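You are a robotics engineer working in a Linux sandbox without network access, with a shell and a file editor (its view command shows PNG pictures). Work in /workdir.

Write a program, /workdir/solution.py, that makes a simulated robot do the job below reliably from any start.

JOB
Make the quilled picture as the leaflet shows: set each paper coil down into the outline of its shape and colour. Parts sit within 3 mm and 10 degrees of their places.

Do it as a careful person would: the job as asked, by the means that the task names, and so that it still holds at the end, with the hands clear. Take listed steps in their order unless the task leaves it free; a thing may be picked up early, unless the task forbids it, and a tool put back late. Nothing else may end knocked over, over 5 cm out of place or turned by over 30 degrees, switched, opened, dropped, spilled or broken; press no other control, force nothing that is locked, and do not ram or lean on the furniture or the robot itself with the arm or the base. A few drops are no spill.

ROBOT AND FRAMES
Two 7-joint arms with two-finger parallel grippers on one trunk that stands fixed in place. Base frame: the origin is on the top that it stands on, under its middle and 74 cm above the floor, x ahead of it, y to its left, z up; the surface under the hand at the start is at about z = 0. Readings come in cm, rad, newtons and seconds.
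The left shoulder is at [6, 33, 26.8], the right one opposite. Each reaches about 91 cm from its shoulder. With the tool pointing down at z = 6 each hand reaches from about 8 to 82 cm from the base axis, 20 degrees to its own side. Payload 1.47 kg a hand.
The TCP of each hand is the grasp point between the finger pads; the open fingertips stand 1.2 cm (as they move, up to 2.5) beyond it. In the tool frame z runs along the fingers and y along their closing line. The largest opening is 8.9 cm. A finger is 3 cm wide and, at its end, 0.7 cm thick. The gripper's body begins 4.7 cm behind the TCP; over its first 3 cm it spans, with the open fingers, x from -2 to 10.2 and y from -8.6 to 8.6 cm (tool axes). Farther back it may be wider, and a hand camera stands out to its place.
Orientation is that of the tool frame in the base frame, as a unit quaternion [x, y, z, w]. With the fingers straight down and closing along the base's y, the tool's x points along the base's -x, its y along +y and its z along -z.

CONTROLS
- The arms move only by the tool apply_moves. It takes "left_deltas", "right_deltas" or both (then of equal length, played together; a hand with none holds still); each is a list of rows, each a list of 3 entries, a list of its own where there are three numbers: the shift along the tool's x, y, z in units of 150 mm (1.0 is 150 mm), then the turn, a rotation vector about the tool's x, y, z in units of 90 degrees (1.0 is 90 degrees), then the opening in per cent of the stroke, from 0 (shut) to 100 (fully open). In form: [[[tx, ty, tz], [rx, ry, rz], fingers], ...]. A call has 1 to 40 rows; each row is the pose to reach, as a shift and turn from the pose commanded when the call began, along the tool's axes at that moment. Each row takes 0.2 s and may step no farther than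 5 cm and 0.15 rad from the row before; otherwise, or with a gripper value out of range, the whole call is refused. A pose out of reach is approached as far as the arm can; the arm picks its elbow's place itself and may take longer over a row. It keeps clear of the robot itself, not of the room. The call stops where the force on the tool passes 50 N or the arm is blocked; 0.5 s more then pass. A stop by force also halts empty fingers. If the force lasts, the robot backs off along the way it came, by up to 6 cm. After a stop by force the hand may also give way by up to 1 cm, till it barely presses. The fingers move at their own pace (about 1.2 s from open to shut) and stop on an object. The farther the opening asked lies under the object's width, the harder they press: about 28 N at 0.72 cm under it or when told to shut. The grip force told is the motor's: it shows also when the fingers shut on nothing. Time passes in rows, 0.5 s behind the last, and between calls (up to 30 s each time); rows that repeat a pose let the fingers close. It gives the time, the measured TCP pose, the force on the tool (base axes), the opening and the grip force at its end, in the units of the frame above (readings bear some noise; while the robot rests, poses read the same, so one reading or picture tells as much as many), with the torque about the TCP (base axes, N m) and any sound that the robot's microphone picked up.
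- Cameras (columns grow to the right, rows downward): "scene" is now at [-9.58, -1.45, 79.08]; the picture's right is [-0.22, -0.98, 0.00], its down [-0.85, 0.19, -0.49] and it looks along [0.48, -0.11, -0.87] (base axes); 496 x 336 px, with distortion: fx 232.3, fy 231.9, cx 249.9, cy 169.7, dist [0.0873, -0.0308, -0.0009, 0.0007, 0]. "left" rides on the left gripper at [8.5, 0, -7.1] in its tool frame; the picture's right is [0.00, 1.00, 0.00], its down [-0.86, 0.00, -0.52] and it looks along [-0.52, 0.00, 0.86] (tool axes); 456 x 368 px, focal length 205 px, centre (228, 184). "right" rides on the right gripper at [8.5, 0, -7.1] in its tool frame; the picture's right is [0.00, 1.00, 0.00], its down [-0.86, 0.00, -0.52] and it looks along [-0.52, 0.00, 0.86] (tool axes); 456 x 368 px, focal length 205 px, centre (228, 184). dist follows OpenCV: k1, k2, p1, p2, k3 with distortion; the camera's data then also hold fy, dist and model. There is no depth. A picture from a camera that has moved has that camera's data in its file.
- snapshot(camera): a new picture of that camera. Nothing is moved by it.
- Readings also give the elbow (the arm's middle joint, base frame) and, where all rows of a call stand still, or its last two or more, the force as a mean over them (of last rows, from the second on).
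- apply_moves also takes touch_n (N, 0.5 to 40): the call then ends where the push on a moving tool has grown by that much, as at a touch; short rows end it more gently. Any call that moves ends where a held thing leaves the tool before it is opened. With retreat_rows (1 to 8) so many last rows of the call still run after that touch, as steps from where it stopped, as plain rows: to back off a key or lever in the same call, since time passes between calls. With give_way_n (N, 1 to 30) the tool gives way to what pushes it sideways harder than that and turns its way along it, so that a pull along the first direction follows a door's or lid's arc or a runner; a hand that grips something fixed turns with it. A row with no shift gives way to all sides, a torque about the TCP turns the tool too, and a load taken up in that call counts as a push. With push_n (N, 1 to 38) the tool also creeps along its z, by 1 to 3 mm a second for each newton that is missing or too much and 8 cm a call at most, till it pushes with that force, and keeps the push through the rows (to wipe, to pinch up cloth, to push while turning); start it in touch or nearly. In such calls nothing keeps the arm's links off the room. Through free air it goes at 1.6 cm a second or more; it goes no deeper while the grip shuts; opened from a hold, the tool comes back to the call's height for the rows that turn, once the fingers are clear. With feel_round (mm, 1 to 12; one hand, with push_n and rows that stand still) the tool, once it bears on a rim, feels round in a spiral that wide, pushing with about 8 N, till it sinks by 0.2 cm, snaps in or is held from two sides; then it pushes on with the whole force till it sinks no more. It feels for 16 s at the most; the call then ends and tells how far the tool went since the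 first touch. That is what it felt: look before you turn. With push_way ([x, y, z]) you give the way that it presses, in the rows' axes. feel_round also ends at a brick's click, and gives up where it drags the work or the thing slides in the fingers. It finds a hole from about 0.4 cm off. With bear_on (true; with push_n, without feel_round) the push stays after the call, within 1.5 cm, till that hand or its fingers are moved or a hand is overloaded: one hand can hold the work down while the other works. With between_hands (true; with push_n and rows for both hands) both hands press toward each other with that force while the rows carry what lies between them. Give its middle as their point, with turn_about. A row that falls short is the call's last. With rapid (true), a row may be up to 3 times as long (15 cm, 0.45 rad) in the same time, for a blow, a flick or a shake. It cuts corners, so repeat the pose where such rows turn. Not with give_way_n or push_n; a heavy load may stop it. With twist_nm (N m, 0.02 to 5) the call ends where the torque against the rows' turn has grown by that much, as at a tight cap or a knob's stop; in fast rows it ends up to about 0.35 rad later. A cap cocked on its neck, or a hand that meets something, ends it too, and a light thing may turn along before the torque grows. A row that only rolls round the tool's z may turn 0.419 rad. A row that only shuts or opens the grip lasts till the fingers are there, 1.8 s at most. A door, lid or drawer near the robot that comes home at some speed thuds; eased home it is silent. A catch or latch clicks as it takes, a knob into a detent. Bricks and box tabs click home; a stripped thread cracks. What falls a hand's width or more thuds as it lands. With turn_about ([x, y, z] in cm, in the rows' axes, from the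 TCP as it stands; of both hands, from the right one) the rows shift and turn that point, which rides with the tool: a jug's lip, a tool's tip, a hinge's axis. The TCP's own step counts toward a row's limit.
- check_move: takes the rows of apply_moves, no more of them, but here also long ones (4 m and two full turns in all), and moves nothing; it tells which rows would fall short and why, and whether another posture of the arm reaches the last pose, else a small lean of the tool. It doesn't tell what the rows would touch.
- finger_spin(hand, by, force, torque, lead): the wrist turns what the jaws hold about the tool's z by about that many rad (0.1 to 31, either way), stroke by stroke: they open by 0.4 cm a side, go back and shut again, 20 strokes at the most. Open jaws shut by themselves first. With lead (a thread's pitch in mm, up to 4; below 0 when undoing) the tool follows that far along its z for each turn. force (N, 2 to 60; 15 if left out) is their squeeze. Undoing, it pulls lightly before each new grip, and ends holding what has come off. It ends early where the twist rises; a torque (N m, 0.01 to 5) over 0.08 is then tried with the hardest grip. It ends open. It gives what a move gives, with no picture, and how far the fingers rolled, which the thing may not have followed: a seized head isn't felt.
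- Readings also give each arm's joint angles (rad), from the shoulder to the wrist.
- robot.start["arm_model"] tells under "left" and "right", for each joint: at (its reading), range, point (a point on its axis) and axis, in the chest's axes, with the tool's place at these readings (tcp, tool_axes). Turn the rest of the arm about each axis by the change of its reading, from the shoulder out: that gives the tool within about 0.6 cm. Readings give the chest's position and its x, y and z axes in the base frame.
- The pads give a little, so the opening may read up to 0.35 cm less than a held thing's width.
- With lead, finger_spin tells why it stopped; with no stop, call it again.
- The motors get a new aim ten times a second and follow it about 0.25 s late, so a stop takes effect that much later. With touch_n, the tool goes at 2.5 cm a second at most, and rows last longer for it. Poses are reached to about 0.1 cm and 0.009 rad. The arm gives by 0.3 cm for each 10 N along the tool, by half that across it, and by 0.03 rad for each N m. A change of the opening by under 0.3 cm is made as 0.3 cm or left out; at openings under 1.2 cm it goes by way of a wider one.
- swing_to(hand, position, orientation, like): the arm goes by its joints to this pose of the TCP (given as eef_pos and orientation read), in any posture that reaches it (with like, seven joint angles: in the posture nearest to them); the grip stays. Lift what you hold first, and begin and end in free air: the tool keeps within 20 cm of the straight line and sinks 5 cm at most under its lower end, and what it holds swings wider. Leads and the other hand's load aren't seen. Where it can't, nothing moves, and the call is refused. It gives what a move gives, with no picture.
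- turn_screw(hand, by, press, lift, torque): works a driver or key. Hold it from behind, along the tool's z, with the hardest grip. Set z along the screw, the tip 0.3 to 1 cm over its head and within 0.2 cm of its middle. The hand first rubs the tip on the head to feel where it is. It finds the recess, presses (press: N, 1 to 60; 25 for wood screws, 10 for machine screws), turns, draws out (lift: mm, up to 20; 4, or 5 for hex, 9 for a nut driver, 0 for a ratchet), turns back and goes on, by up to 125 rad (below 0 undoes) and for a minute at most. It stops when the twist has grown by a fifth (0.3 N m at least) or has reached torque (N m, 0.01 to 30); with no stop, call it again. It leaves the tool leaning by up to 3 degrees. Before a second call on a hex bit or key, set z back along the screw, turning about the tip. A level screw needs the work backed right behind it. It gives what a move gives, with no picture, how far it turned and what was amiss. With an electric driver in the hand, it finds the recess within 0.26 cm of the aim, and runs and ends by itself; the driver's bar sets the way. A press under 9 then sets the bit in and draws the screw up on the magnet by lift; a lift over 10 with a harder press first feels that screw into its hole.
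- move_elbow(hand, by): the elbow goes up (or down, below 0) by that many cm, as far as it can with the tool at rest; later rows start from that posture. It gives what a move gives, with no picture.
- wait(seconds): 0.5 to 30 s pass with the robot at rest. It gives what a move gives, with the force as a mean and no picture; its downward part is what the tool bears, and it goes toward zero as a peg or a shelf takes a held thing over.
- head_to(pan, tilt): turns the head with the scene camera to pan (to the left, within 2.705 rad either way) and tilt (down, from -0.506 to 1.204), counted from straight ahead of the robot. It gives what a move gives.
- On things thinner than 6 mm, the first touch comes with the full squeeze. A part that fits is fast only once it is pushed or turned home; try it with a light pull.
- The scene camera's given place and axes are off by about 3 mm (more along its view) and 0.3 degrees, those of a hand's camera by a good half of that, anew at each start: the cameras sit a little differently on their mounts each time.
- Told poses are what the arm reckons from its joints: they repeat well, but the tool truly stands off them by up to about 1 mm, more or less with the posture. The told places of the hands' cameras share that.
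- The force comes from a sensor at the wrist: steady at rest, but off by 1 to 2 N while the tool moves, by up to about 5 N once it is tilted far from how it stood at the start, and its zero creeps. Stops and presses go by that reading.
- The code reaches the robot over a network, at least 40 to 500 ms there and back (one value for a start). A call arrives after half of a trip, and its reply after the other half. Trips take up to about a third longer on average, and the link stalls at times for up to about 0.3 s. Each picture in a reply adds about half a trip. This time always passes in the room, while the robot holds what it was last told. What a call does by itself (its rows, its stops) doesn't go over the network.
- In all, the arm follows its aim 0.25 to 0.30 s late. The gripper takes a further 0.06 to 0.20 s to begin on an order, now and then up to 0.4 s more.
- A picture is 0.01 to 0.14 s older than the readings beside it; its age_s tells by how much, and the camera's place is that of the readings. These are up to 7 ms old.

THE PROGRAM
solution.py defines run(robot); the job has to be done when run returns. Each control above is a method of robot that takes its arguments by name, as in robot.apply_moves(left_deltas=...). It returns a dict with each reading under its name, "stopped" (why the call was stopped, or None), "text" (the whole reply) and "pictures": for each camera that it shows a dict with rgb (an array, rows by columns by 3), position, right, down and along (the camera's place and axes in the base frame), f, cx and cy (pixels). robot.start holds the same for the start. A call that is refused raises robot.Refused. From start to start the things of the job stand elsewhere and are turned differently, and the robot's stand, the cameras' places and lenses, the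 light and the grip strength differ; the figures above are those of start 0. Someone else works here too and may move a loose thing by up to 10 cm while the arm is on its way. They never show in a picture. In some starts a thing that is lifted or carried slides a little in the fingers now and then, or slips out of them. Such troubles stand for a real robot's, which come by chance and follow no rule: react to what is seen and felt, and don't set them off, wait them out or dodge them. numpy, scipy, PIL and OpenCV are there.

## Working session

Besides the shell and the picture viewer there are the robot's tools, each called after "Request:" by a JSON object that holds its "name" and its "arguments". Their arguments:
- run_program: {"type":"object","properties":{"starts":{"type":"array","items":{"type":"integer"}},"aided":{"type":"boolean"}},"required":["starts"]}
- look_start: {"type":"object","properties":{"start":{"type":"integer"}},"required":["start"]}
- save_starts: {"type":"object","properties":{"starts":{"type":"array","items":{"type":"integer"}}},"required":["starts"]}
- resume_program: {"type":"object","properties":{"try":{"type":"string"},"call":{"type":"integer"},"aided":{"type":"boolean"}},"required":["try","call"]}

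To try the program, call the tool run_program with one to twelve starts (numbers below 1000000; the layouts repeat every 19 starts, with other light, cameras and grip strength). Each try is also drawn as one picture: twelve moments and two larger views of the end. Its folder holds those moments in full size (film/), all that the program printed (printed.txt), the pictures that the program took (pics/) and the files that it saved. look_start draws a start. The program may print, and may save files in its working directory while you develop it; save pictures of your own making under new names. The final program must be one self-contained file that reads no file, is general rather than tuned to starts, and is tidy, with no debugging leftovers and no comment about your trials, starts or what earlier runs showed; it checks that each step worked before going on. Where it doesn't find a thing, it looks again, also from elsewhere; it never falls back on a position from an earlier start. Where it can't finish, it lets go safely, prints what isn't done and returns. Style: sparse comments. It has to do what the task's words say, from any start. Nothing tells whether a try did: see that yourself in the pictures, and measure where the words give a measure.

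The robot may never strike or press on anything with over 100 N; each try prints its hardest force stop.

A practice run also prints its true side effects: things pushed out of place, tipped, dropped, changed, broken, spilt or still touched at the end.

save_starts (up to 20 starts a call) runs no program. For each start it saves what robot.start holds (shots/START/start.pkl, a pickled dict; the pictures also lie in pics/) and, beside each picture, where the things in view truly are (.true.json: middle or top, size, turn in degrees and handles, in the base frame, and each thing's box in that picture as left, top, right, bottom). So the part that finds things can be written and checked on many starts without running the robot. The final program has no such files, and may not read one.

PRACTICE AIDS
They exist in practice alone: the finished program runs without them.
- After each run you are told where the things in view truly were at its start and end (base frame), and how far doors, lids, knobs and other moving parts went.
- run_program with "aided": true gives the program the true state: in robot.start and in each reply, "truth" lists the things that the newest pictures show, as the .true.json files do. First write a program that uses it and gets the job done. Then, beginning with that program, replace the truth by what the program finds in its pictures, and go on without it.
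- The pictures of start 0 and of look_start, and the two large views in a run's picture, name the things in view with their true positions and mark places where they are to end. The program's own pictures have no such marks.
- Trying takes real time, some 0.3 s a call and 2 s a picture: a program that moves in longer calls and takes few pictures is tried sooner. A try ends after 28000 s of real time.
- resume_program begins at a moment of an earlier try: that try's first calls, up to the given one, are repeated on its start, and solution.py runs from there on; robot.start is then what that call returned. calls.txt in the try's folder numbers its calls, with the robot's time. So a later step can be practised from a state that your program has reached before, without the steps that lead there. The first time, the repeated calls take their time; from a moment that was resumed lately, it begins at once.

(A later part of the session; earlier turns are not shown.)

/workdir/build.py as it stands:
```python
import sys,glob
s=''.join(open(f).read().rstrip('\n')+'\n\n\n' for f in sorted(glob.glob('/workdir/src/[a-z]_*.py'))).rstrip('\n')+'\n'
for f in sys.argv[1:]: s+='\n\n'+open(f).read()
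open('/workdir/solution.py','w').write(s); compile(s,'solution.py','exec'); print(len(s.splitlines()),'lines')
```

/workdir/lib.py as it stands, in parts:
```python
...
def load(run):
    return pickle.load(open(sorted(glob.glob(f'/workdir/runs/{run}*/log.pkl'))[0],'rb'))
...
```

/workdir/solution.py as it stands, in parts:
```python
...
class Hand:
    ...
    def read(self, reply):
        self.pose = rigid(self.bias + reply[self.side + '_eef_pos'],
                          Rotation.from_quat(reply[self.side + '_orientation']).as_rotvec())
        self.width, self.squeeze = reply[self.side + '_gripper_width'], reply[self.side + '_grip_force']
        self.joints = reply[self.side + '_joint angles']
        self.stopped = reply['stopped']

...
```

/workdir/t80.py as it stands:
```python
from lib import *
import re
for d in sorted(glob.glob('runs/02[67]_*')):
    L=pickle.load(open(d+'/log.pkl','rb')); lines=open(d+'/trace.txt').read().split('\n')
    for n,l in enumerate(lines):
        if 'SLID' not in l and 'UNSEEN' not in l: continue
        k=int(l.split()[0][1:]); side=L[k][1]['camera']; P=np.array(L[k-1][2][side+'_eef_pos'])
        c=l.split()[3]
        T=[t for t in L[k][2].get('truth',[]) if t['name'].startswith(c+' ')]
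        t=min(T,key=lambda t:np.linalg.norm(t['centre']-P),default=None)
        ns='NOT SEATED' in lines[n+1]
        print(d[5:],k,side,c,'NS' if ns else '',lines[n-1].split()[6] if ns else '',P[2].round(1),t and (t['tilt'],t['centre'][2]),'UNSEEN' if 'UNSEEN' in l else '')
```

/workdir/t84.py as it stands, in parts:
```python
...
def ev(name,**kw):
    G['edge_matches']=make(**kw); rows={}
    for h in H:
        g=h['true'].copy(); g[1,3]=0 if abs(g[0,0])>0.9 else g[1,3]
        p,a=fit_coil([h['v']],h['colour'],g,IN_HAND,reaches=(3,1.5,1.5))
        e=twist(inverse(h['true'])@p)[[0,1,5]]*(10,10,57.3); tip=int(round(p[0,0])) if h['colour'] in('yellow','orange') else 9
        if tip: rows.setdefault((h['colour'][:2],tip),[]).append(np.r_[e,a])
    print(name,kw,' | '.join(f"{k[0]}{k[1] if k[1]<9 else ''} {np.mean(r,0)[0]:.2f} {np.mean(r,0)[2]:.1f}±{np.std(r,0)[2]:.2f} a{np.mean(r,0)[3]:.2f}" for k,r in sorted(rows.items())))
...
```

```bash
cd /workdir; for d in runs/026_*; do echo "== $d"; grep -E "insert|seated|SLID" $d/trace.txt | grep -B1 -A2 -E "MISS|NOT SEATED|SLID" | cut -c1-90 | sed 's/  */ /g'; done | head -220
```

```text
== runs/026_start20
== runs/026_start23
[59 103s] insert True orange dz -0.00 at [36.67 12.24]
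[73 125s] shifted orange SLID
[124 220s] insert True orange dz 0.00 at [33.8 5.81]
[137 238s] shifted orange SLID
[153 268s] insert True orange dz 0.03 at [30.05 15.32]
[184 315s] insert True orange dz 0.02 at [27.22 8.7 ]
--
[247 414s] insert True yellow dz 0.07 at [26.92 12.6 ]
[248 414s] shifted yellow SLID
[248 414s] seated NOT SEATED
[267 444s] insert True yellow dz 0.02 at [27.02 12.6 ]
[282 469s] insert True green dz 0.02 at [23.45 13.32]
--
[443 716s] insert True red dz 0.04 at [24.29 -4.22]
[474 765s] insert False red dz 0.96 at [25.88 1.7 ] MISS
[508 816s] insert False red dz 1.56 at [25.91 1.73] MISS
[512 821s] insert False red dz 1.55 at [26. 1.66] MISS
[516 826s] insert False red dz 1.54 at [25.87 1.66] MISS
[520 832s] insert False red dz 1.54 at [25.94 1.58] MISS
[524 837s] insert False red dz 1.53 at [25.93 1.66] MISS
[528 842s] insert False red dz 1.53 at [25.91 1.72] MISS
[532 848s] insert False red dz 1.52 at [25.98 1.66] MISS
[550 876s] insert False red dz 1.56 at [25.79 1.74] MISS
[554 881s] insert False red dz 1.58 at [25.86 1.65] MISS
[558 886s] insert False red dz 1.57 at [25.86 1.73] MISS
[562 891s] insert False red dz 1.59 at [25.85 1.79] MISS
[566 896s] insert False red dz 1.58 at [25.93 1.73] MISS
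[570 902s] insert False red dz 1.58 at [25.78 1.74] MISS
[574 907s] insert False red dz 1.57 at [25.85 1.64] MISS
[592 935s] insert False red dz 1.61 at [25.91 1.69] MISS
[596 940s] insert False red dz 1.64 at [25.92 1.78] MISS
[600 945s] insert False red dz 1.66 at [26. 1.72] MISS
[604 951s] insert False red dz 1.64 at [25.84 1.69] MISS
[608 956s] insert False red dz 1.60 at [25.93 1.64] MISS
[612 961s] insert False red dz 1.65 at [25.93 1.73] MISS
[616 966s] insert False red dz 1.63 at [25.94 1.77] MISS
[634 995s] insert False red dz 1.60 at [25.95 1.67] MISS
[638 1000s] insert False red dz 1.60 at [25.84 1.66] MISS
[642 1005s] insert False red dz 1.58 at [25.88 1.6 ] MISS
[646 1010s] insert False red dz 1.60 at [25.9 1.66] MISS
[650 1016s] insert False red dz 1.59 at [25.88 1.74] MISS
[654 1021s] insert False red dz 1.59 at [25.95 1.66] MISS
[658 1026s] insert False red dz 1.61 at [25.86 1.68] MISS
[676 1055s] insert False red dz 1.58 at [25.87 1.55] MISS
[680 1060s] insert False red dz 1.60 at [25.85 1.63] MISS
[684 1065s] insert False red dz 1.59 at [25.85 1.71] MISS
[688 1070s] insert False red dz 1.59 at [25.91 1.63] MISS
[692 1076s] insert False red dz 1.60 at [25.8 1.64] MISS
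[696 1081s] insert False red dz 1.62 at [25.88 1.54] MISS
[700 1086s] insert False red dz 1.61 at [25.86 1.64] MISS
[718 1115s] insert False red dz 1.61 at [25.94 1.77] MISS
[722 1120s] insert False red dz 1.58 at [25.99 1.7 ] MISS
[726 1126s] insert False red dz 1.58 at [25.86 1.69] MISS
[730 1131s] insert False red dz 1.59 at [25.93 1.62] MISS
[734 1136s] insert False red dz 1.61 at [25.94 1.68] MISS
[738 1141s] insert False red dz 1.61 at [25.91 1.75] MISS
[742 1146s] insert False red dz 1.61 at [26. 1.69] MISS
[760 1175s] insert False red dz 1.60 at [25.83 1.64] MISS
[764 1180s] insert False red dz 1.58 at [25.87 1.59] MISS
[768 1186s] insert False red dz 1.60 at [25.89 1.65] MISS
[772 1191s] insert False red dz 1.60 at [25.88 1.73] MISS
[776 1196s] insert False red dz 1.62 at [25.96 1.65] MISS
[780 1202s] insert False red dz 1.60 at [25.82 1.63] MISS
[784 1207s] insert False red dz 1.59 at [25.89 1.56] MISS
[802 1236s] insert False red dz 1.58 at [25.91 1.72] MISS
[806 1241s] insert False red dz 1.56 at [25.94 1.76] MISS
[810 1247s] insert False red dz 1.55 at [26.01 1.69] MISS
[814 1252s] insert False red dz 1.58 at [25.86 1.7 ] MISS
[818 1257s] insert False red dz 1.59 at [25.93 1.61] MISS
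[822 1262s] insert False red dz 1.57 at [25.93 1.69] MISS
[826 1267s] insert False red dz 1.58 at [25.93 1.78] MISS
[844 1296s] insert False red dz 1.61 at [25.95 1.73] MISS
[848 1302s] insert False red dz 1.62 at [25.86 1.66] MISS
[852 1307s] insert False red dz 1.60 at [25.9 1.58] MISS
[856 1312s] insert False red dz 1.62 at [25.9 1.67] MISS
[860 1317s] insert False red dz 1.58 at [25.9 1.74] MISS
[864 1322s] insert False red dz 1.57 at [25.97 1.65] MISS
[868 1328s] insert False red dz 1.60 at [25.83 1.65] MISS
[886 1357s] insert False red dz 1.62 at [25.94 1.6 ] MISS
[890 1362s] insert False red dz 1.59 at [25.92 1.66] MISS
[894 1367s] insert False red dz 1.59 at [25.93 1.73] MISS
[898 1372s] insert False red dz 1.59 at [26. 1.64] MISS
[902 1378s] insert False red dz 1.60 at [25.86 1.65] MISS
[906 1383s] insert False red dz 1.60 at [25.93 1.58] MISS
[910 1388s] insert False red dz 1.60 at [25.91 1.66] MISS
[928 1417s] insert False red dz 1.59 at [25.89 1.71] MISS
[932 1422s] insert False red dz 1.59 at [25.98 1.62] MISS
[936 1427s] insert False red dz 1.61 at [25.81 1.62] MISS
[940 1433s] insert False red dz 1.60 at [25.88 1.55] MISS
[944 1438s] insert False red dz 1.58 at [25.91 1.62] MISS
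[948 1443s] insert False red dz 1.59 at [25.92 1.68] MISS
[952 1449s] insert False red dz 1.58 at [25.97 1.63] MISS
[970 1478s] insert False red dz 1.60 at [25.83 1.65] MISS
[974 1483s] insert False red dz 1.58 at [25.88 1.56] MISS
[978 1488s] insert False red dz 1.61 at [25.9 1.64] MISS
[982 1493s] insert False red dz 1.59 at [25.92 1.68] MISS
[986 1498s] insert False red dz 1.61 at [25.98 1.63] MISS
== runs/026_start24
== runs/026_start25
[166 260s] insert True yellow dz 0.07 at [38.57 10.89]
[167 260s] shifted yellow SLID
[167 260s] seated NOT SEATED
[184 288s] insert False yellow dz 0.16 at [38.56 10.84] MISS
[187 292s] shifted yellow SLID
[203 318s] insert True yellow dz 0.04 at [38.53 10.97]
[218 338s] insert True green dz 0.03 at [27.88 8.74]
== runs/026_start26
[187 295s] insert True green dz 0.00 at [28.63 -7.36]
[200 311s] shifted green SLID
[216 338s] insert True green dz -0.01 at [ 28.68 -13.37]
[232 366s] insert True purple dz -0.01 at [ 39.39 -21.74]
== runs/026_start27
[174 301s] insert True yellow dz 0.02 at [31.54 12.97]
[175 301s] shifted yellow SLID
[175 301s] seated NOT SEATED
[192 332s] insert True yellow dz 0.07 at [31.48 13.01]
[193 332s] shifted yellow SLID
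[193 332s] seated NOT SEATED
[210 361s] insert False yellow dz 0.39 at [31.46 12.94] MISS
[215 370s] insert True yellow dz 0.03 at [31.52 13.05]
[216 370s] shifted yellow SLID
[216 370s] seated NOT SEATED
[233 401s] insert True yellow dz 0.01 at [31.43 13.06]
[248 424s] insert True green dz 0.01 at [27.96 13.73]
[277 469s] insert True green dz 0.02 at [28.03 7.72]
[293 496s] insert False purple dz 0.32 at [38.54 -0.66] MISS
[298 505s] insert True purple dz 0.01 at [38.47 -0.66]
[313 528s] insert True pink dz 0.01 at [37.21 2.25]
--
[344 582s] insert True pink dz -0.04 at [35.7 -2.71]
[374 631s] insert False blue dz 0.33 at [41.35 2.46] MISS
[379 640s] insert True blue dz -0.01 at [41.32 2.39]
[395 669s] insert True red dz -0.06 at [30.6 2.09]
== runs/026_start28
[226 339s] insert True purple dz 0.00 at [38.72 -0.4 ]
[241 358s] insert False blue dz 0.37 at [41.21 2.34] MISS
[246 365s] insert False blue dz 0.33 at [41.16 2.29] MISS
[251 372s] insert False blue dz 0.32 at [41.18 2.4 ] MISS
[256 380s] insert True blue dz 0.00 at [41.28 2.29]
[271 402s] insert True pink dz 0.03 at [36.23 -2.44]
--
[368 536s] insert True red dz -0.01 at [31.51 -1.46]
[398 578s] insert False red dz 0.37 at [29.48 -3.98] MISS
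[403 585s] insert False red dz 0.43 at [29.48 -3.91] MISS
[408 592s] insert False red dz 0.40 at [29.54 -3.98] MISS
[413 599s] insert False red dz 0.37 at [29.4 -3.98] MISS
[418 606s] insert False red dz 0.41 at [29.48 -4.05] MISS
[423 614s] insert True red dz -0.01 at [29.49 -4. ]
== runs/026_start29
[120 165s] insert True yellow dz -0.02 at [36.87 -9.21]
[136 187s] insert False yellow dz 0.34 at [ 29.66 -11.97] MISS
[141 194s] insert True yellow dz 0.03 at [ 29.69 -11.89]
[156 213s] insert True yellow dz 0.01 at [26.76 -4.7 ]
[186 255s] insert True yellow dz 0.07 at [33.86 -1.97]
[187 255s] shifted yellow SLID
[187 255s] seated NOT SEATED
[204 282s] insert True yellow dz 0.01 at [33.87 -2.04]
[222 305s] insert True green dz -0.01 at [23.18 -4.02]
== runs/026_start30
[116 176s] insert True yellow dz 0.02 at [41.89 -4.86]
[117 176s] shifted yellow SLID
[117 176s] seated NOT SEATED
[134 206s] insert True yellow dz 0.06 at [41.79 -4.82]
[135 206s] shifted yellow SLID
[135 206s] seated NOT SEATED
[152 235s] insert True yellow dz -0.02 at [41.84 -4.82]
[169 260s] insert True yellow dz -0.03 at [34.49 -7.76]
--
[359 530s] insert True red dz -0.01 at [ 31.31 -14.48]
[391 571s] insert False red dz 0.33 at [ 29.05 -17.3 ] MISS
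[396 578s] insert False red dz 0.30 at [ 29.07 -17.23] MISS
[401 586s] insert False red dz 0.33 at [ 29.14 -17.3 ] MISS
[406 594s] insert True red dz -0.05 at [ 28.97 -17.31]
== runs/026_start32
[162 230s] insert True yellow dz 0.08 at [24.49 -3.48]
[163 230s] shifted yellow SLID
[163 230s] seated NOT SEATED
[180 255s] insert True yellow dz -0.03 at [24.56 -3.46]
[195 274s] insert True green dz 0.02 at [ 33.66 -13.35]
== runs/026_start33
[151 203s] insert True yellow dz -0.02 at [34.4 -7.72]
[176 234s] shifted yellow SLID
[192 259s] insert True yellow dz 0.03 at [31.54 -0.4 ]
[207 276s] insert False green dz 0.39 at [28.08 0.48] MISS
[212 283s] insert True green dz 0.04 at [28.12 0.55]
[229 301s] insert True green dz -0.03 at [27.98 -5.66]
--
[264 344s] insert True pink dz 0.02 at [ 37.21 -11.02]
[278 361s] shifted pink SLID
[294 385s] insert True pink dz 0.00 at [ 36.02 -15.91]
[310 408s] insert True blue dz 0.04 at [ 39.46 -18.53]
== runs/026_start34
[304 461s] insert True pink dz 0.02 at [ 35.52 -12.86]
[336 509s] insert False blue dz 0.33 at [41.44 -7.46] MISS
[341 517s] insert True blue dz -0.03 at [41.41 -7.5 ]
[357 541s] insert True red dz 0.04 at [30.46 -8.01]
```

```bash
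cd /workdir; cat lib.py sub.py; cat t83.py | head -40; python3 t84.py
```

```text
import pickle, json, glob, sys, os
for _f in sorted(glob.glob('/workdir/'+os.environ.get('SRC','src')+'/[a-z]_*.py')): exec(compile(open(_f).read(),_f,'exec'))
np.set_printoptions(precision=3,suppress=True,linewidth=160)
def save(n,im): cv2.imwrite('/workdir/v/'+n+'.png',np.clip(im,0,255).astype(np.uint8)[...,::-1])
def crop(view,centre,half=45,k=4,gain=170):
    c=np.round(centre).astype(int); im=cv2.copyMakeBorder(view.image,200,200,200,200,0)[c[1]-half+200:c[1]+half+200,c[0]-half+200:c[0]+half+200]
    im=np.ascontiguousarray(np.clip(cv2.resize(np.clip(im,0,9)**0.75,None,fx=k,fy=k,interpolation=cv2.INTER_CUBIC)*gain,0,255).astype(np.uint8))
    def dots(px,col):
        for p in px: cv2.circle(im,tuple(np.round((p-c+half+0.5)*k-0.5).astype(int)),1,col,-1)
    return im,dots
def grid(ims,n):
    ims=list(ims)
    while len(ims)%n: ims.append(ims[0]*0)
    return np.vstack([np.hstack(ims[i:i+n]) for i in range(0,len(ims),n)])
def truth(s):
    T={}
    for c in ['scene','left','right']:
        for t in json.load(open(f'/workdir/shots/{s}/pics/000_{c}.true.json'))['things']: T[(t['name'],tuple(t['centre']))]=t
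    return list(T.values())
def true_pose(t):
    c=t['name'].split()[0]; K=KINDS[c]
    return c,flat(*t['centre'],math.radians(t['yaw']))@rigid(((K.length-K.width)/2 if K.form in ('petal','wing') else 0,0,0))
def load(run):
    return pickle.load(open(sorted(glob.glob(f'/workdir/runs/{run}*/log.pkl'))[0],'rb'))
def shots(L,side=None):
    w={'left':8.87,'right':8.87}
    for i,(n,kw,r) in enumerate(L):
        for s in w: w[s]=r.get(s+'_gripper_width',w[s])
        if n=='snapshot' and kw['camera']!='scene' and side in (None,kw['camera']): yield i,kw['camera'],r['pictures'][kw['camera']],w[kw['camera']]
class End(BaseException): pass
class Replay:
    class Refused(Exception): pass
    def __init__(s,L,stop=None): s.L=L; s.k=0; s.start=L[0][2]; s.stop=stop or len(L)-1
    def __getattr__(s,n):
        def f(**kw):
            if s.k>=s.stop: raise End('stop')
            if s.L[s.k+1][0]!=n: raise End(f'diverged at {s.k+1}: {n} vs {s.L[s.k+1][0]}')
            s.k+=1; return s.L[s.k][2]
        return f
def replay(run,stop=None):
    L=load(run); r=Replay(L,stop); j=Job(r)
    try: j.make_picture()
    except End as e: print('end:',e,r.k)
    except ZeroDivisionError: print('zero',r.k)
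    return j,L
def view_at(j,L,i):
    side=L[i][1]['camera']; h=j.hands[side=='right']
    w=[r[side+'_gripper_width'] for n,k,r in L[:i+1] if side+'_gripper_width' in r][-1]
    return View(L[i][2]['pictures'][side],h.white,h.correction,w)
def show(v,name,coils=(),k=2):
    im=np.ascontiguousarray(np.clip(cv2.resize(np.clip(v.image,0,9)**0.75,None,fx=k,fy=k,interpolation=cv2.INTER_CUBIC)*120,0,255).astype(np.uint8))
    for c in coils:
        px=v.project(c.solid); cv2.polylines(im,[cv2.convexHull(np.round((px+.5)*k-.5).astype(np.int32))],True,(255,255,255),1)
    if name: save(name,im)
    return im
def hovers():
    out=[]
    for r in pickle.load(open('/workdir/hover.pkl','rb')):
        v=View.__new__(View); v.__dict__.update(r['view']); v.raw=v.raw.astype(np.float32); v.image=v.raw/np.float32(v.white); out.append(dict(r,view=v))
    return out
def pack(v):
    d=dict(v.__dict__); d['white']=np.median(v.raw/np.maximum(v.image,1e-6),axis=(0,1)); d['raw']=v.raw.astype(np.uint8); d['image']=None; d['fits']={}; return d
def unpack(d):
    v=View.__new__(View); v.__dict__.update(d); v.fits={}; v.raw=v.raw.astype(np.float32); v.image=v.raw/np.float32(v.white); return v
def pack_table(T): return dict(board=T.board,tray=T.tray,filled=set(T.filled),coils=[{k:v for k,v in c.__dict__.items() if k!='view'} for c in T.coils])
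def unpack_table(d):
    T=Table(d['board'],d['tray']); T.filled=set(d['filled'])
    for c in d['coils']: x=Coil(c['colour'],c['pose']); x.__dict__.update(c); T.coils.append(x)
    return T
def truth_at(L,k,back=6):
    T={}
    for n,kw,r in L[max(0,k-back):k+1]:
        for t in r.get('truth',[]) or []:
            if n=='snapshot': T[(t['name'],tuple(np.round(t['centre'])))]=t
    return list(T.values())
def sub(f,*pairs):
    s=open('/workdir/src/'+f).read()
    for a,b in pairs:
        assert s.count(a)==1,(f,a,s.count(a)); s=s.replace(a,b)
    open('/workdir/src/'+f,'w').write(s)
def cut(f,a,b,new):
    s=open('/workdir/src/'+f).read(); i=s.index(a); j=s.index(b,i) if b else len(s)
    open('/workdir/src/'+f,'w').write(s[:i]+new+s[j:])
from lib import *
import re
from scipy.optimize import least_squares
H={(h['run'],h['k']):h for h in pickle.load(open('lifted.pkl','rb'))}
rows={}
for d in sorted(glob.glob('runs/02[67]_*')):
    L=pickle.load(open(d+'/log.pkl','rb')); lines=open(d+'/trace.txt').read().split('\n'); cal=pickle.load(open(d+'/cal.pkl','rb'))
    B=cal['table'][0]
    fin=[true_pose(t) for t in truth_at(L,len(L)-1,12) if 'coil' in t['name'] and abs(t['centre'][2]-2.9)<0.05]
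    def near(c,p,B): return min([B@seat(i) for i in range(19) if OUTLINES[i][0]==c],key=lambda s:apart(s,p))
    x=least_squares(lambda x:np.concatenate([(near(c,p,B@flat(x[0],x[1],0,x[2]))-p)[:2,3] for c,p in fin]),np.zeros(3)).x; B=B@flat(x[0],x[1],0,x[2])
    for n,l in enumerate(lines):
        m=re.match(r'\[(\d+) \d+s\] grip True (\w+) (\w+) .*exact True',l)
        if not m or (d[5:],int(m[1])) not in H or 'insert' not in lines[n+1]: continue
        h=H[d[5:],int(m[1])]; c=m[3]; k=int(lines[n+1].split()[0][1:]); side=m[2]; P=np.array(L[k][2][side+'_eef_pos'])
        T=[true_pose(t)[1] for t in L[k][2].get('truth',[]) if t['name'].startswith(c+' ')]
        t=min(T,key=lambda p:np.linalg.norm(p[:3,3]-P),default=None)
        if t is None or np.linalg.norm(t[:2,3]-P[:2])>2.5: continue
        s=near(c,t,B); e=twist(inverse(s)@t); e[5]=wrap(2*e[5])/2 if KINDS[c].form!='round' else 0
        if np.abs(e[:2]).max()>0.5: continue
        tip=int(round(h['true'][0,0])) if KINDS[c].form in('petal','wing') else 0
        tool=rigid(P,Rotation.from_quat(L[k][2][side+'_orientation']).as_rotvec()); et=tool[:3,:3].T@(t-s)[:3,3]
        rows.setdefault((c,tip,h['res']!='ok'),[]).append(np.r_[e[:2]*10,np.degrees(e[5]),(e[1]-3.2*e[5])*10,et[:2]*10])
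        if h['res']!='ok' and c in('yellow','orange'): print(d[5:],k,c,tip,h['res'],rows[c,tip,True][-1].round(1),[i for i in range(19) if apart(B@seat(i),s)<.01])
print('x y yaw tip_y | tool x y')
for k,r in sorted(rows.items()): r=np.array(r); print(k,len(r),r.mean(0).round(2),r.std(0).round(2))
base {} bl -0.63 -0.3±0.92 a0.94 | br 0.10 -0.0±0.00 a0.98 | gr -0.09 0.3±0.63 a0.96 | or-1 -0.75 -0.0±0.33 a0.95 | or1 -0.37 -0.2±0.53 a0.90 | pi -0.72 -0.0±0.45 a0.96 | pu 0.22 -0.1±0.37 a0.99 | ye-1 -0.45 -0.0±0.36 a0.89 | ye1 -0.28 -0.7±1.29 a0.73
s {'spread': 0.1} bl -0.63 -0.3±0.89 a0.94 | br 0.10 -0.0±0.00 a0.97 | gr -0.09 0.3±0.61 a0.96 | or-1 -0.73 -0.0±0.33 a0.95 | or1 -0.37 -0.2±0.46 a0.90 | pi -0.72 -0.0±0.44 a0.96 | pu 0.22 -0.1±0.37 a0.99 | ye-1 -0.45 -0.0±0.36 a0.90 | ye1 -0.30 -0.7±1.34 a0.75
s {'spread': 0.14, 'w': 0.95} bl -0.63 -0.3±0.87 a0.94 | br 0.10 -0.0±0.00 a0.97 | gr -0.09 0.3±0.60 a0.96 | or-1 -0.72 -0.0±0.33 a0.95 | or1 -0.38 -0.1±0.38 a0.91 | pi -0.73 -0.0±0.46 a0.96 | pu 0.22 -0.1±0.37 a0.99 | ye-1 -0.50 -0.0±0.36 a0.88 | ye1 -0.31 -0.6±1.40 a0.75
c {'chroma': 3, 'lum': 0.3} bl -0.63 -0.3±0.90 a0.94 | br 0.10 -0.0±0.00 a0.97 | gr -0.09 0.3±0.62 a0.95 | or-1 -0.76 -0.0±0.33 a0.95 | or1 -0.37 -0.1±0.36 a0.90 | pi -0.73 -0.0±0.44 a0.96 | pu 0.22 -0.2±0.38 a0.99 | ye-1 -0.44 -0.0±0.36 a0.91 | ye1 -0.29 -0.3±1.03 a0.72
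c {'chroma': 4, 'lum': 0.0} bl -0.63 -0.3±0.90 a0.94 | br 0.10 -0.0±0.00 a0.97 | gr -0.09 0.3±0.64 a0.96 | or-1 -0.76 -0.0±0.33 a0.95 | or1 -0.37 -0.1±0.36 a0.90 | pi -0.73 -0.0±0.45 a0.96 | pu 0.22 -0.2±0.40 a0.98 | ye-1 -0.44 -0.0±0.35 a0.91 | ye1 -0.29 -0.2±0.95 a0.71
c {'chroma': 2, 'lum': 0.5, 'spread': 0.1} bl -0.63 -0.3±0.88 a0.94 | br 0.10 -0.0±0.00 a0.97 | gr -0.09 0.3±0.61 a0.96 | or-1 -0.74 -0.0±0.33 a0.96 | or1 -0.38 -0.1±0.36 a0.91 | pi -0.72 -0.0±0.46 a0.97 | pu 0.22 -0.1±0.38 a0.99 | ye-1 -0.45 -0.0±0.35 a0.90 | ye1 -0.30 -0.5±1.01 a0.73
```

```bash
cd /workdir; python3 t83.py; sed -i "s/if h\['colour'\] in('yellow','orange') else 9/if h['colour'] in('yellow','orange','blue','pink') else 9/" t84.py; python3 t84.py | sed -n '1p;5p'
```

```text
026_start23 247 yellow -1 NS [ 0.2 -0.3  0.4 -0.5 -0.3 -0.3] [6]
026_start25 166 yellow 1 NS [ 0.4  0.2 -0.5  0.5  0.4 -0.2] [4]
026_start25 184 yellow 1 MISS [-0.6 -0.   0.5 -0.3 -0.6  0. ] [4]
026_start27 174 yellow -1 NS [ 0.5  0.7 -0.6  1.  -0.6  0.6] [6]
026_start27 192 yellow -1 NS [-0.4  0.5  0.4  0.2  0.4  0.5] [6]
026_start27 210 yellow -1 MISS [-0.8  1.4  0.4  1.1  0.8  1.4] [6]
026_start29 136 yellow -1 MISS [ 1.4  0.3 -0.2  0.4 -1.5  0.3] [8]
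026_start29 186 yellow 1 NS [ 0.7  0.8  2.8 -0.8  0.7 -0.7] [4]
026_start30 116 yellow -1 NS [ 0.  -0.  -0.5  0.3 -0.  -0. ] [2]
026_start30 134 yellow -1 NS [ 0.  -0.  -0.5  0.3 -0.  -0. ] [2]
026_start32 162 yellow -1 NS [ 0.8  0.6  0.1  0.5 -0.8  0.6] [4]
027_start15 115 orange -1 NS [ 0.1 -0.2  0.6 -0.5 -0.1 -0.2] [5]
027_start15 234 yellow 1 MISS [-0.2  0.5  3.6 -1.5 -0.2 -0.5] [2]
027_start15 262 yellow 1 MISS [ 0.7  0.9  3.6 -1.1  0.8 -0.9] [2]
027_start15 290 yellow 1 MISS [ 0.7  0.9  3.6 -1.1  0.8 -0.9] [2]
027_start17 258 yellow -1 NS [-0.1 -0.1 -0.1 -0.1  0.1 -0.1] [8]
027_start17 324 yellow 1 MISS [-0.   0.1  2.9 -1.5 -0.  -0.2] [4]
027_start17 345 yellow 1 MISS [-0.  -0.2  0.9 -0.8 -0.   0.3] [4]
027_start23 230 yellow 1 MISS [-0.4  0.3  0.5  0.  -0.4 -0.3] [2]
027_start23 293 yellow -1 NS [ 0.3 -0.1  0.5 -0.4 -0.3 -0.1] [8]
027_start23 311 yellow -1 NS [ 0.3 -0.1  0.5 -0.4 -0.3 -0.1] [8]
027_start28 123 orange -1 NS [-0.4 -0.3  0.1 -0.4  0.4 -0.3] [5]
027_start28 249 yellow 1 NS [-0.8 -0.5  0.1 -0.6 -0.8  0.5] [4]
x y yaw tip_y | tool x y
('blue', -1, False) 6 [-0.09 -0.03  0.27 -0.18  0.09 -0.03] [0.3  0.11 0.34 0.23 0.29 0.11]
('blue', 1, False) 23 [ 0.62  0.03  0.49 -0.24  0.62 -0.02] [0.44 0.38 1.12 0.55 0.44 0.38]
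('blue', 1, True) 3 [ 0.76 -0.16 -0.4   0.07  0.75  0.14] [0.24 0.36 0.18 0.34 0.26 0.34]
('brown', 0, False) 16 [-0.16  0.1   0.    0.1   0.09  0.04] [0.45 0.5  0.   0.5  0.52 0.45]
('green', 0, False) 30 [ 0.   -0.02 -0.17  0.08  0.03 -0.01] [0.48 0.5  0.58 0.64 0.48 0.5 ]
('green', 0, True) 2 [-0.15  0.44 -0.14  0.52  0.02 -0.04] [0.03 0.04 0.85 0.44 0.16 0.45]
('orange', -1, False) 37 [ 0.22 -0.16 -0.01 -0.15 -0.22 -0.16] [0.38 0.48 0.44 0.53 0.39 0.48]
('orange', -1, True) 2 [-0.15 -0.25  0.36 -0.45  0.15 -0.25] [0.21 0.06 0.28 0.09 0.21 0.07]
('orange', 1, False) 27 [ 0.55 -0.06  0.1  -0.12  0.55  0.06] [0.45 0.65 0.46 0.58 0.45 0.65]
('pink', -1, False) 16 [ 0.58  0.05 -0.11  0.11 -0.58  0.05] [0.39 0.36 0.47 0.53 0.39 0.36]
('pink', 1, False) 1 [-0.24  0.15  1.81 -0.86 -0.23 -0.16] [0. 0. 0. 0. 0. 0.]
('purple', 0, False) 15 [-0.05 -0.08 -0.11 -0.02  0.26  0.18] [0.49 0.37 0.56 0.52 0.41 0.34]
('purple', 0, True) 1 [ 0.66 -0.29 -0.07 -0.25  0.66  0.29] [0. 0. 0. 0. 0. 0.]
('yellow', -1, False) 34 [ 0.32  0.06 -0.08  0.1  -0.32  0.06] [0.5  0.45 0.41 0.48 0.5  0.45]
('yellow', -1, True) 11 [ 0.23  0.24  0.06  0.21 -0.23  0.25] [0.56 0.47 0.42 0.51 0.57 0.46]
('yellow', 1, False) 28 [ 0.35  0.22  0.69 -0.17  0.36 -0.21] [0.4  0.54 0.83 0.61 0.4  0.54]
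('yellow', 1, True) 10 [ 0.05  0.29  1.82 -0.72  0.07 -0.29] [0.53 0.47 1.58 0.61 0.55 0.45]
base {} bl-1 -1.09 -0.1±0.31 a0.95 | bl1 -0.47 -0.4±1.04 a0.93 | br 0.10 -0.0±0.00 a0.98 | gr -0.09 0.3±0.63 a0.96 | or-1 -0.75 -0.0±0.33 a0.95 | or1 -0.37 -0.2±0.53 a0.90 | pi-1 -0.72 0.0±0.40 a0.97 | pi1 -0.81 -0.5±0.54 a0.87 | pu 0.22 -0.1±0.37 a0.99 | ye-1 -0.45 -0.0±0.36 a0.89 | ye1 -0.28 -0.7±1.29 a0.73
c {'chroma': 4, 'lum': 0.0} bl-1 -1.09 -0.1±0.29 a0.96 | bl1 -0.47 -0.4±1.01 a0.94 | br 0.10 -0.0±0.00 a0.97 | gr -0.09 0.3±0.64 a0.96 | or-1 -0.76 -0.0±0.33 a0.95 | or1 -0.37 -0.1±0.36 a0.90 | pi-1 -0.72 0.0±0.41 a0.97 | pi1 -0.81 -0.5±0.52 a0.87 | pu 0.22 -0.2±0.40 a0.98 | ye-1 -0.44 -0.0±0.35 a0.91 | ye1 -0.29 -0.2±0.95 a0.71
```

```bash
cd /workdir; cat > t85.py <<'E'
from lib import *
import re
H=pickle.load(open('lifted.pkl','rb'))
print(H[0].keys())
rows={}
for h in H:
    if h['colour'] in('yellow','orange'):
        t=h['true']; tip=int(round(t[0,0]))
        off=-(t[0,3])*tip  # pad centre along coil x
        rows.setdefault((h['colour'],round(off*2)/2,round(t[2,3]*2)/2),[]).append(h['res'])
for k,r in sorted(rows.items()): print(k,Counter(r))
E
python3 t85.py; python3 t80.py | grep NS
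```

```text
dict_keys(['run', 'k', 'side', 'colour', 'view', 'below', 'true', 'res'])
('orange', -1.0, 2.5) Counter({'ok': 1})
('orange', -0.5, 2.5) Counter({'ok': 1})
('orange', 0.0, 2.5) Counter({'ok': 54, '-': 11, 'NS': 2})
('orange', 0.0, 3.0) Counter({'ok': 4})
('orange', 0.5, 2.5) Counter({'ok': 2})
('orange', 1.0, 2.5) Counter({'ok': 2})
('yellow', 0.0, 2.5) Counter({'-': 2, 'ok': 1})
('yellow', 0.5, 2.5) Counter({'ok': 55, 'NS': 10, 'MISS': 8, '-': 5})
('yellow', 0.5, 3.0) Counter({'ok': 6, 'NS': 2, 'MISS': 1})
026_start23 248 left yellow NS 0.07 5.9 (5, 3.1) 
026_start23 283 left UNSEEN   5.8 None UNSEEN
026_start25 167 left yellow NS 0.07 5.4 (5, 3.1) 
026_start27 175 left yellow NS 0.02 5.8 (5, 3.1) 
026_start27 193 left yellow NS 0.07 5.5 (6, 3.1) 
026_start27 216 left yellow NS 0.03 5.4 (5, 3.1) 
026_start29 187 right yellow NS 0.07 5.4 (5, 3.1) 
026_start30 117 right yellow NS 0.02 5.4 (4, 3.0) 
026_start30 135 right yellow NS 0.06 5.4 (6, 3.1) 
026_start32 163 left yellow NS 0.08 5.5 (5, 3.1) 
027_start15 116 left orange NS 0.06 5.4 (5, 3.1) 
027_start15 245 right yellow NS 0.03 5.4 (6, 3.1) 
027_start15 273 right yellow NS 0.06 5.5 (6, 3.1) 
027_start17 259 right yellow NS 0.08 5.5 (5, 3.1) 
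027_start23 241 right yellow NS -0.15 5.3 (0, 2.9) 
027_start23 294 left yellow NS 0.07 5.4 (5, 3.1) 
027_start23 312 left yellow NS 0.07 5.5 (5, 3.1) 
027_start23 345 left UNSEEN   5.8 None UNSEEN
027_start28 124 left orange NS 0.06 5.4 (4, 3.0) 
027_start28 250 right yellow NS 0.11 5.4 (5, 3.1) 
```

```bash
cd /workdir; python3 build.py; cat > unused.py <<'E'
import ast,re,collections
s=open('solution.py').read(); t=ast.parse(s)
words=collections.Counter(re.findall(r'[A-Za-z_]\w*',s))
defs=[]
for n in ast.walk(t):
    if isinstance(n,(ast.FunctionDef,ast.ClassDef)): defs.append(n.name)
    if isinstance(n,(ast.Import,ast.ImportFrom)): defs+= [a.asname or a.name for a in n.names]
for n in t.body:
    if isinstance(n,ast.Assign):
        for x in ast.walk(n.targets[0]):
            if isinstance(x,ast.Name): defs.append(x.id)
print('once:',[d for d in defs if words[d]<2])
attrs=collections.Counter((n.attr,type(n.ctx).__name__) for n in ast.walk(t) if isinstance(n,ast.Attribute))
print('attr stored never read:',[a for (a,c) in attrs if c=='Store' and (a,'Load') not in attrs])
for f in ast.walk(t):
    if isinstance(f,ast.FunctionDef):
        st={n.id for n in ast.walk(f) if isinstance(n,ast.Name) and isinstance(n.ctx,ast.Store)}|{a.arg for a in f.args.args}
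        ld={n.id for n in ast.walk(f) if isinstance(n,ast.Name) and isinstance(n.ctx,ast.Load)}
        u=st-ld-{'_','self'}
        if u: print(f.name,u)
print('long:',[(i+1,len(l)) for i,l in enumerate(s.split('\n')) if len(l)>120])
E
python3 unused.py
```

```text
1884 lines
once: []
attr stored never read: []
robust_fit {'step'}
long: [(357, 121), (642, 126), (688, 126), (830, 125), (840, 121), (856, 122), (882, 123), (929, 126), (949, 128), (995, 123), (997, 130), (1035, 125), (1106, 122), (1118, 122), (1122, 125), (1135, 123), (1200, 125), (1287, 121), (1332, 122), (1343, 121), (1351, 123), (1372, 123), (1441, 122), (1648, 121), (1696, 123), (1884, 123)]
```

```bash
cd /workdir; awk 'length>120{print FILENAME":"FNR": "$0}' src/*.py
```

```text
src/b_vision.py:180:         found, _ = max((found, match), search_board(view, rough[:2, 3], 1.0, 0.15, fan(rough, 3, 1)), key=lambda f: f[1])
src/c_spot.py:48:     """Poses and scores of this colour's coils; floor gives the surface's height at a place, or None if none can lie there."""
src/c_spot.py:94:         return sum(view.sample(view.project(places), cv2.blur(evidence, (size, size))) for view, evidence in zip(views, maps))
src/d_table.py:61:         return [colour for colour in KINDS if len(self.empty_outlines(colour)) > sum(c.colour == colour for c in self.coils)]
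src/d_table.py:71:         ends = [(carry(coil.pose, contour(coil.colour)[0]), coil.pose[2, 3] + COIL_HEIGHT / 2) for coil in self.seated()]
src/d_table.py:87:         """How far the points reach into the space kept for the leaflet, which leans back behind the tray, or the wall."""
src/d_table.py:113:             parts += [carry(self.board, b) for b in border(np.add(BOARD_SIZE, 0.2), FRAME_WIDTH + 0.2, MAT_Z, RIM_Z + 0.1)]
src/d_table.py:160:             evidence = np.where(view.cover(self.hollows(colour, 0.05), 1) > 0, np.minimum(evidence, 0.3 * evidence), evidence)
src/d_table.py:180:         """How much of what would stand up out of an outline shows its coil's colour, from 0 to 1; undecided if it is hidden."""
src/e_hand.py:35:     """Points over the lower faces of the camera, the finger links, the gripper's body and the wrist, in the tool frame."""
src/e_hand.py:37:     return np.array([(x, y, z) for x0, x1, half, z in faces for x in np.linspace(x0, x1, 3) for y in np.linspace(-half, half, 7)])
src/e_hand.py:75:         """Joint angles along the poses, each by the least change; roll is the angle to bring the upper arm's own turn to."""
src/e_hand.py:146:         """By how much the tool is so near the shoulder that the arm folds up or puts its elbow to the right-hand wall."""
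src/e_hand.py:158:         return max(max(self.toward_wall(self.arm.posture(q)[1][3]) - 0.7, 10 * (abs(q[2]) - 1.0), 10 * (abs(q[6]) - 2.95))
src/e_hand.py:162:         return (abs(self.turn(tool)) <= WRIST_TURN and self.across(tool[:3, 3]) < 53 and self.stretch(tool) <= FARTHEST_WRIST
src/e_hand.py:175:             position = position + out * np.array([math.cos(bearing), math.sin(bearing), 0]) - back * self.table.tray[:3, 0]
src/e_hand.py:240:         """Swings the elbow, which drifts aside as the hand moves about, to where the way to a pose strains the arm least."""
src/f_plan.py:65:             yield tool_pose(point, along + math.radians(degrees), leaning(bearing, least + extra)), 2 * askew + extra / 2
src/f_plan.py:110:                 yield Grasp(cost + shifts[shift] + depths[depth] + extra + 12 * repeats + 30 * backward, coil, hand, tool,
src/f_plan.py:121:     """Tool poses that put the held coil on the mat over the origin: as near to right side up as can be, then less so."""
src/f_plan.py:129:         angles, fall = [min(needed, 1.05)] + [angle for angle in (0.92, 0.8, 0.65, 0.45, 0.25, 0.0) if angle < needed], 0.8
src/f_plan.py:150:         clear = not len(low) or all(block.gap(low) > (1.4 if block.top > MAT_Z + 0.1 else 0.1) for block in self.obstacles)
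src/f_plan.py:219:                     if tool[:3, 2] @ hand.wrist(tool)[0] > 0.35 - 0.9 * (lean(tool) > 0.6) or among(tool, barred, 6, 0.4):
src/g_job.py:195:             if (lean(grasp.tool) < 0.02 and nearest > 25) or grasp.hand.could_travel(backed_off(grasp.tool), grasp.tool):
src/g_job.py:243:             while not grasp.plain and not hand.grips() and hand.opening > min(KINDS[coil.colour].width, COIL_HEIGHT) - 0.4:
src/g_job.py:431:     print('Not done, these outlines are still empty: ' + ', '.join(empty) if empty else 'All coils sit in their outlines.')
```

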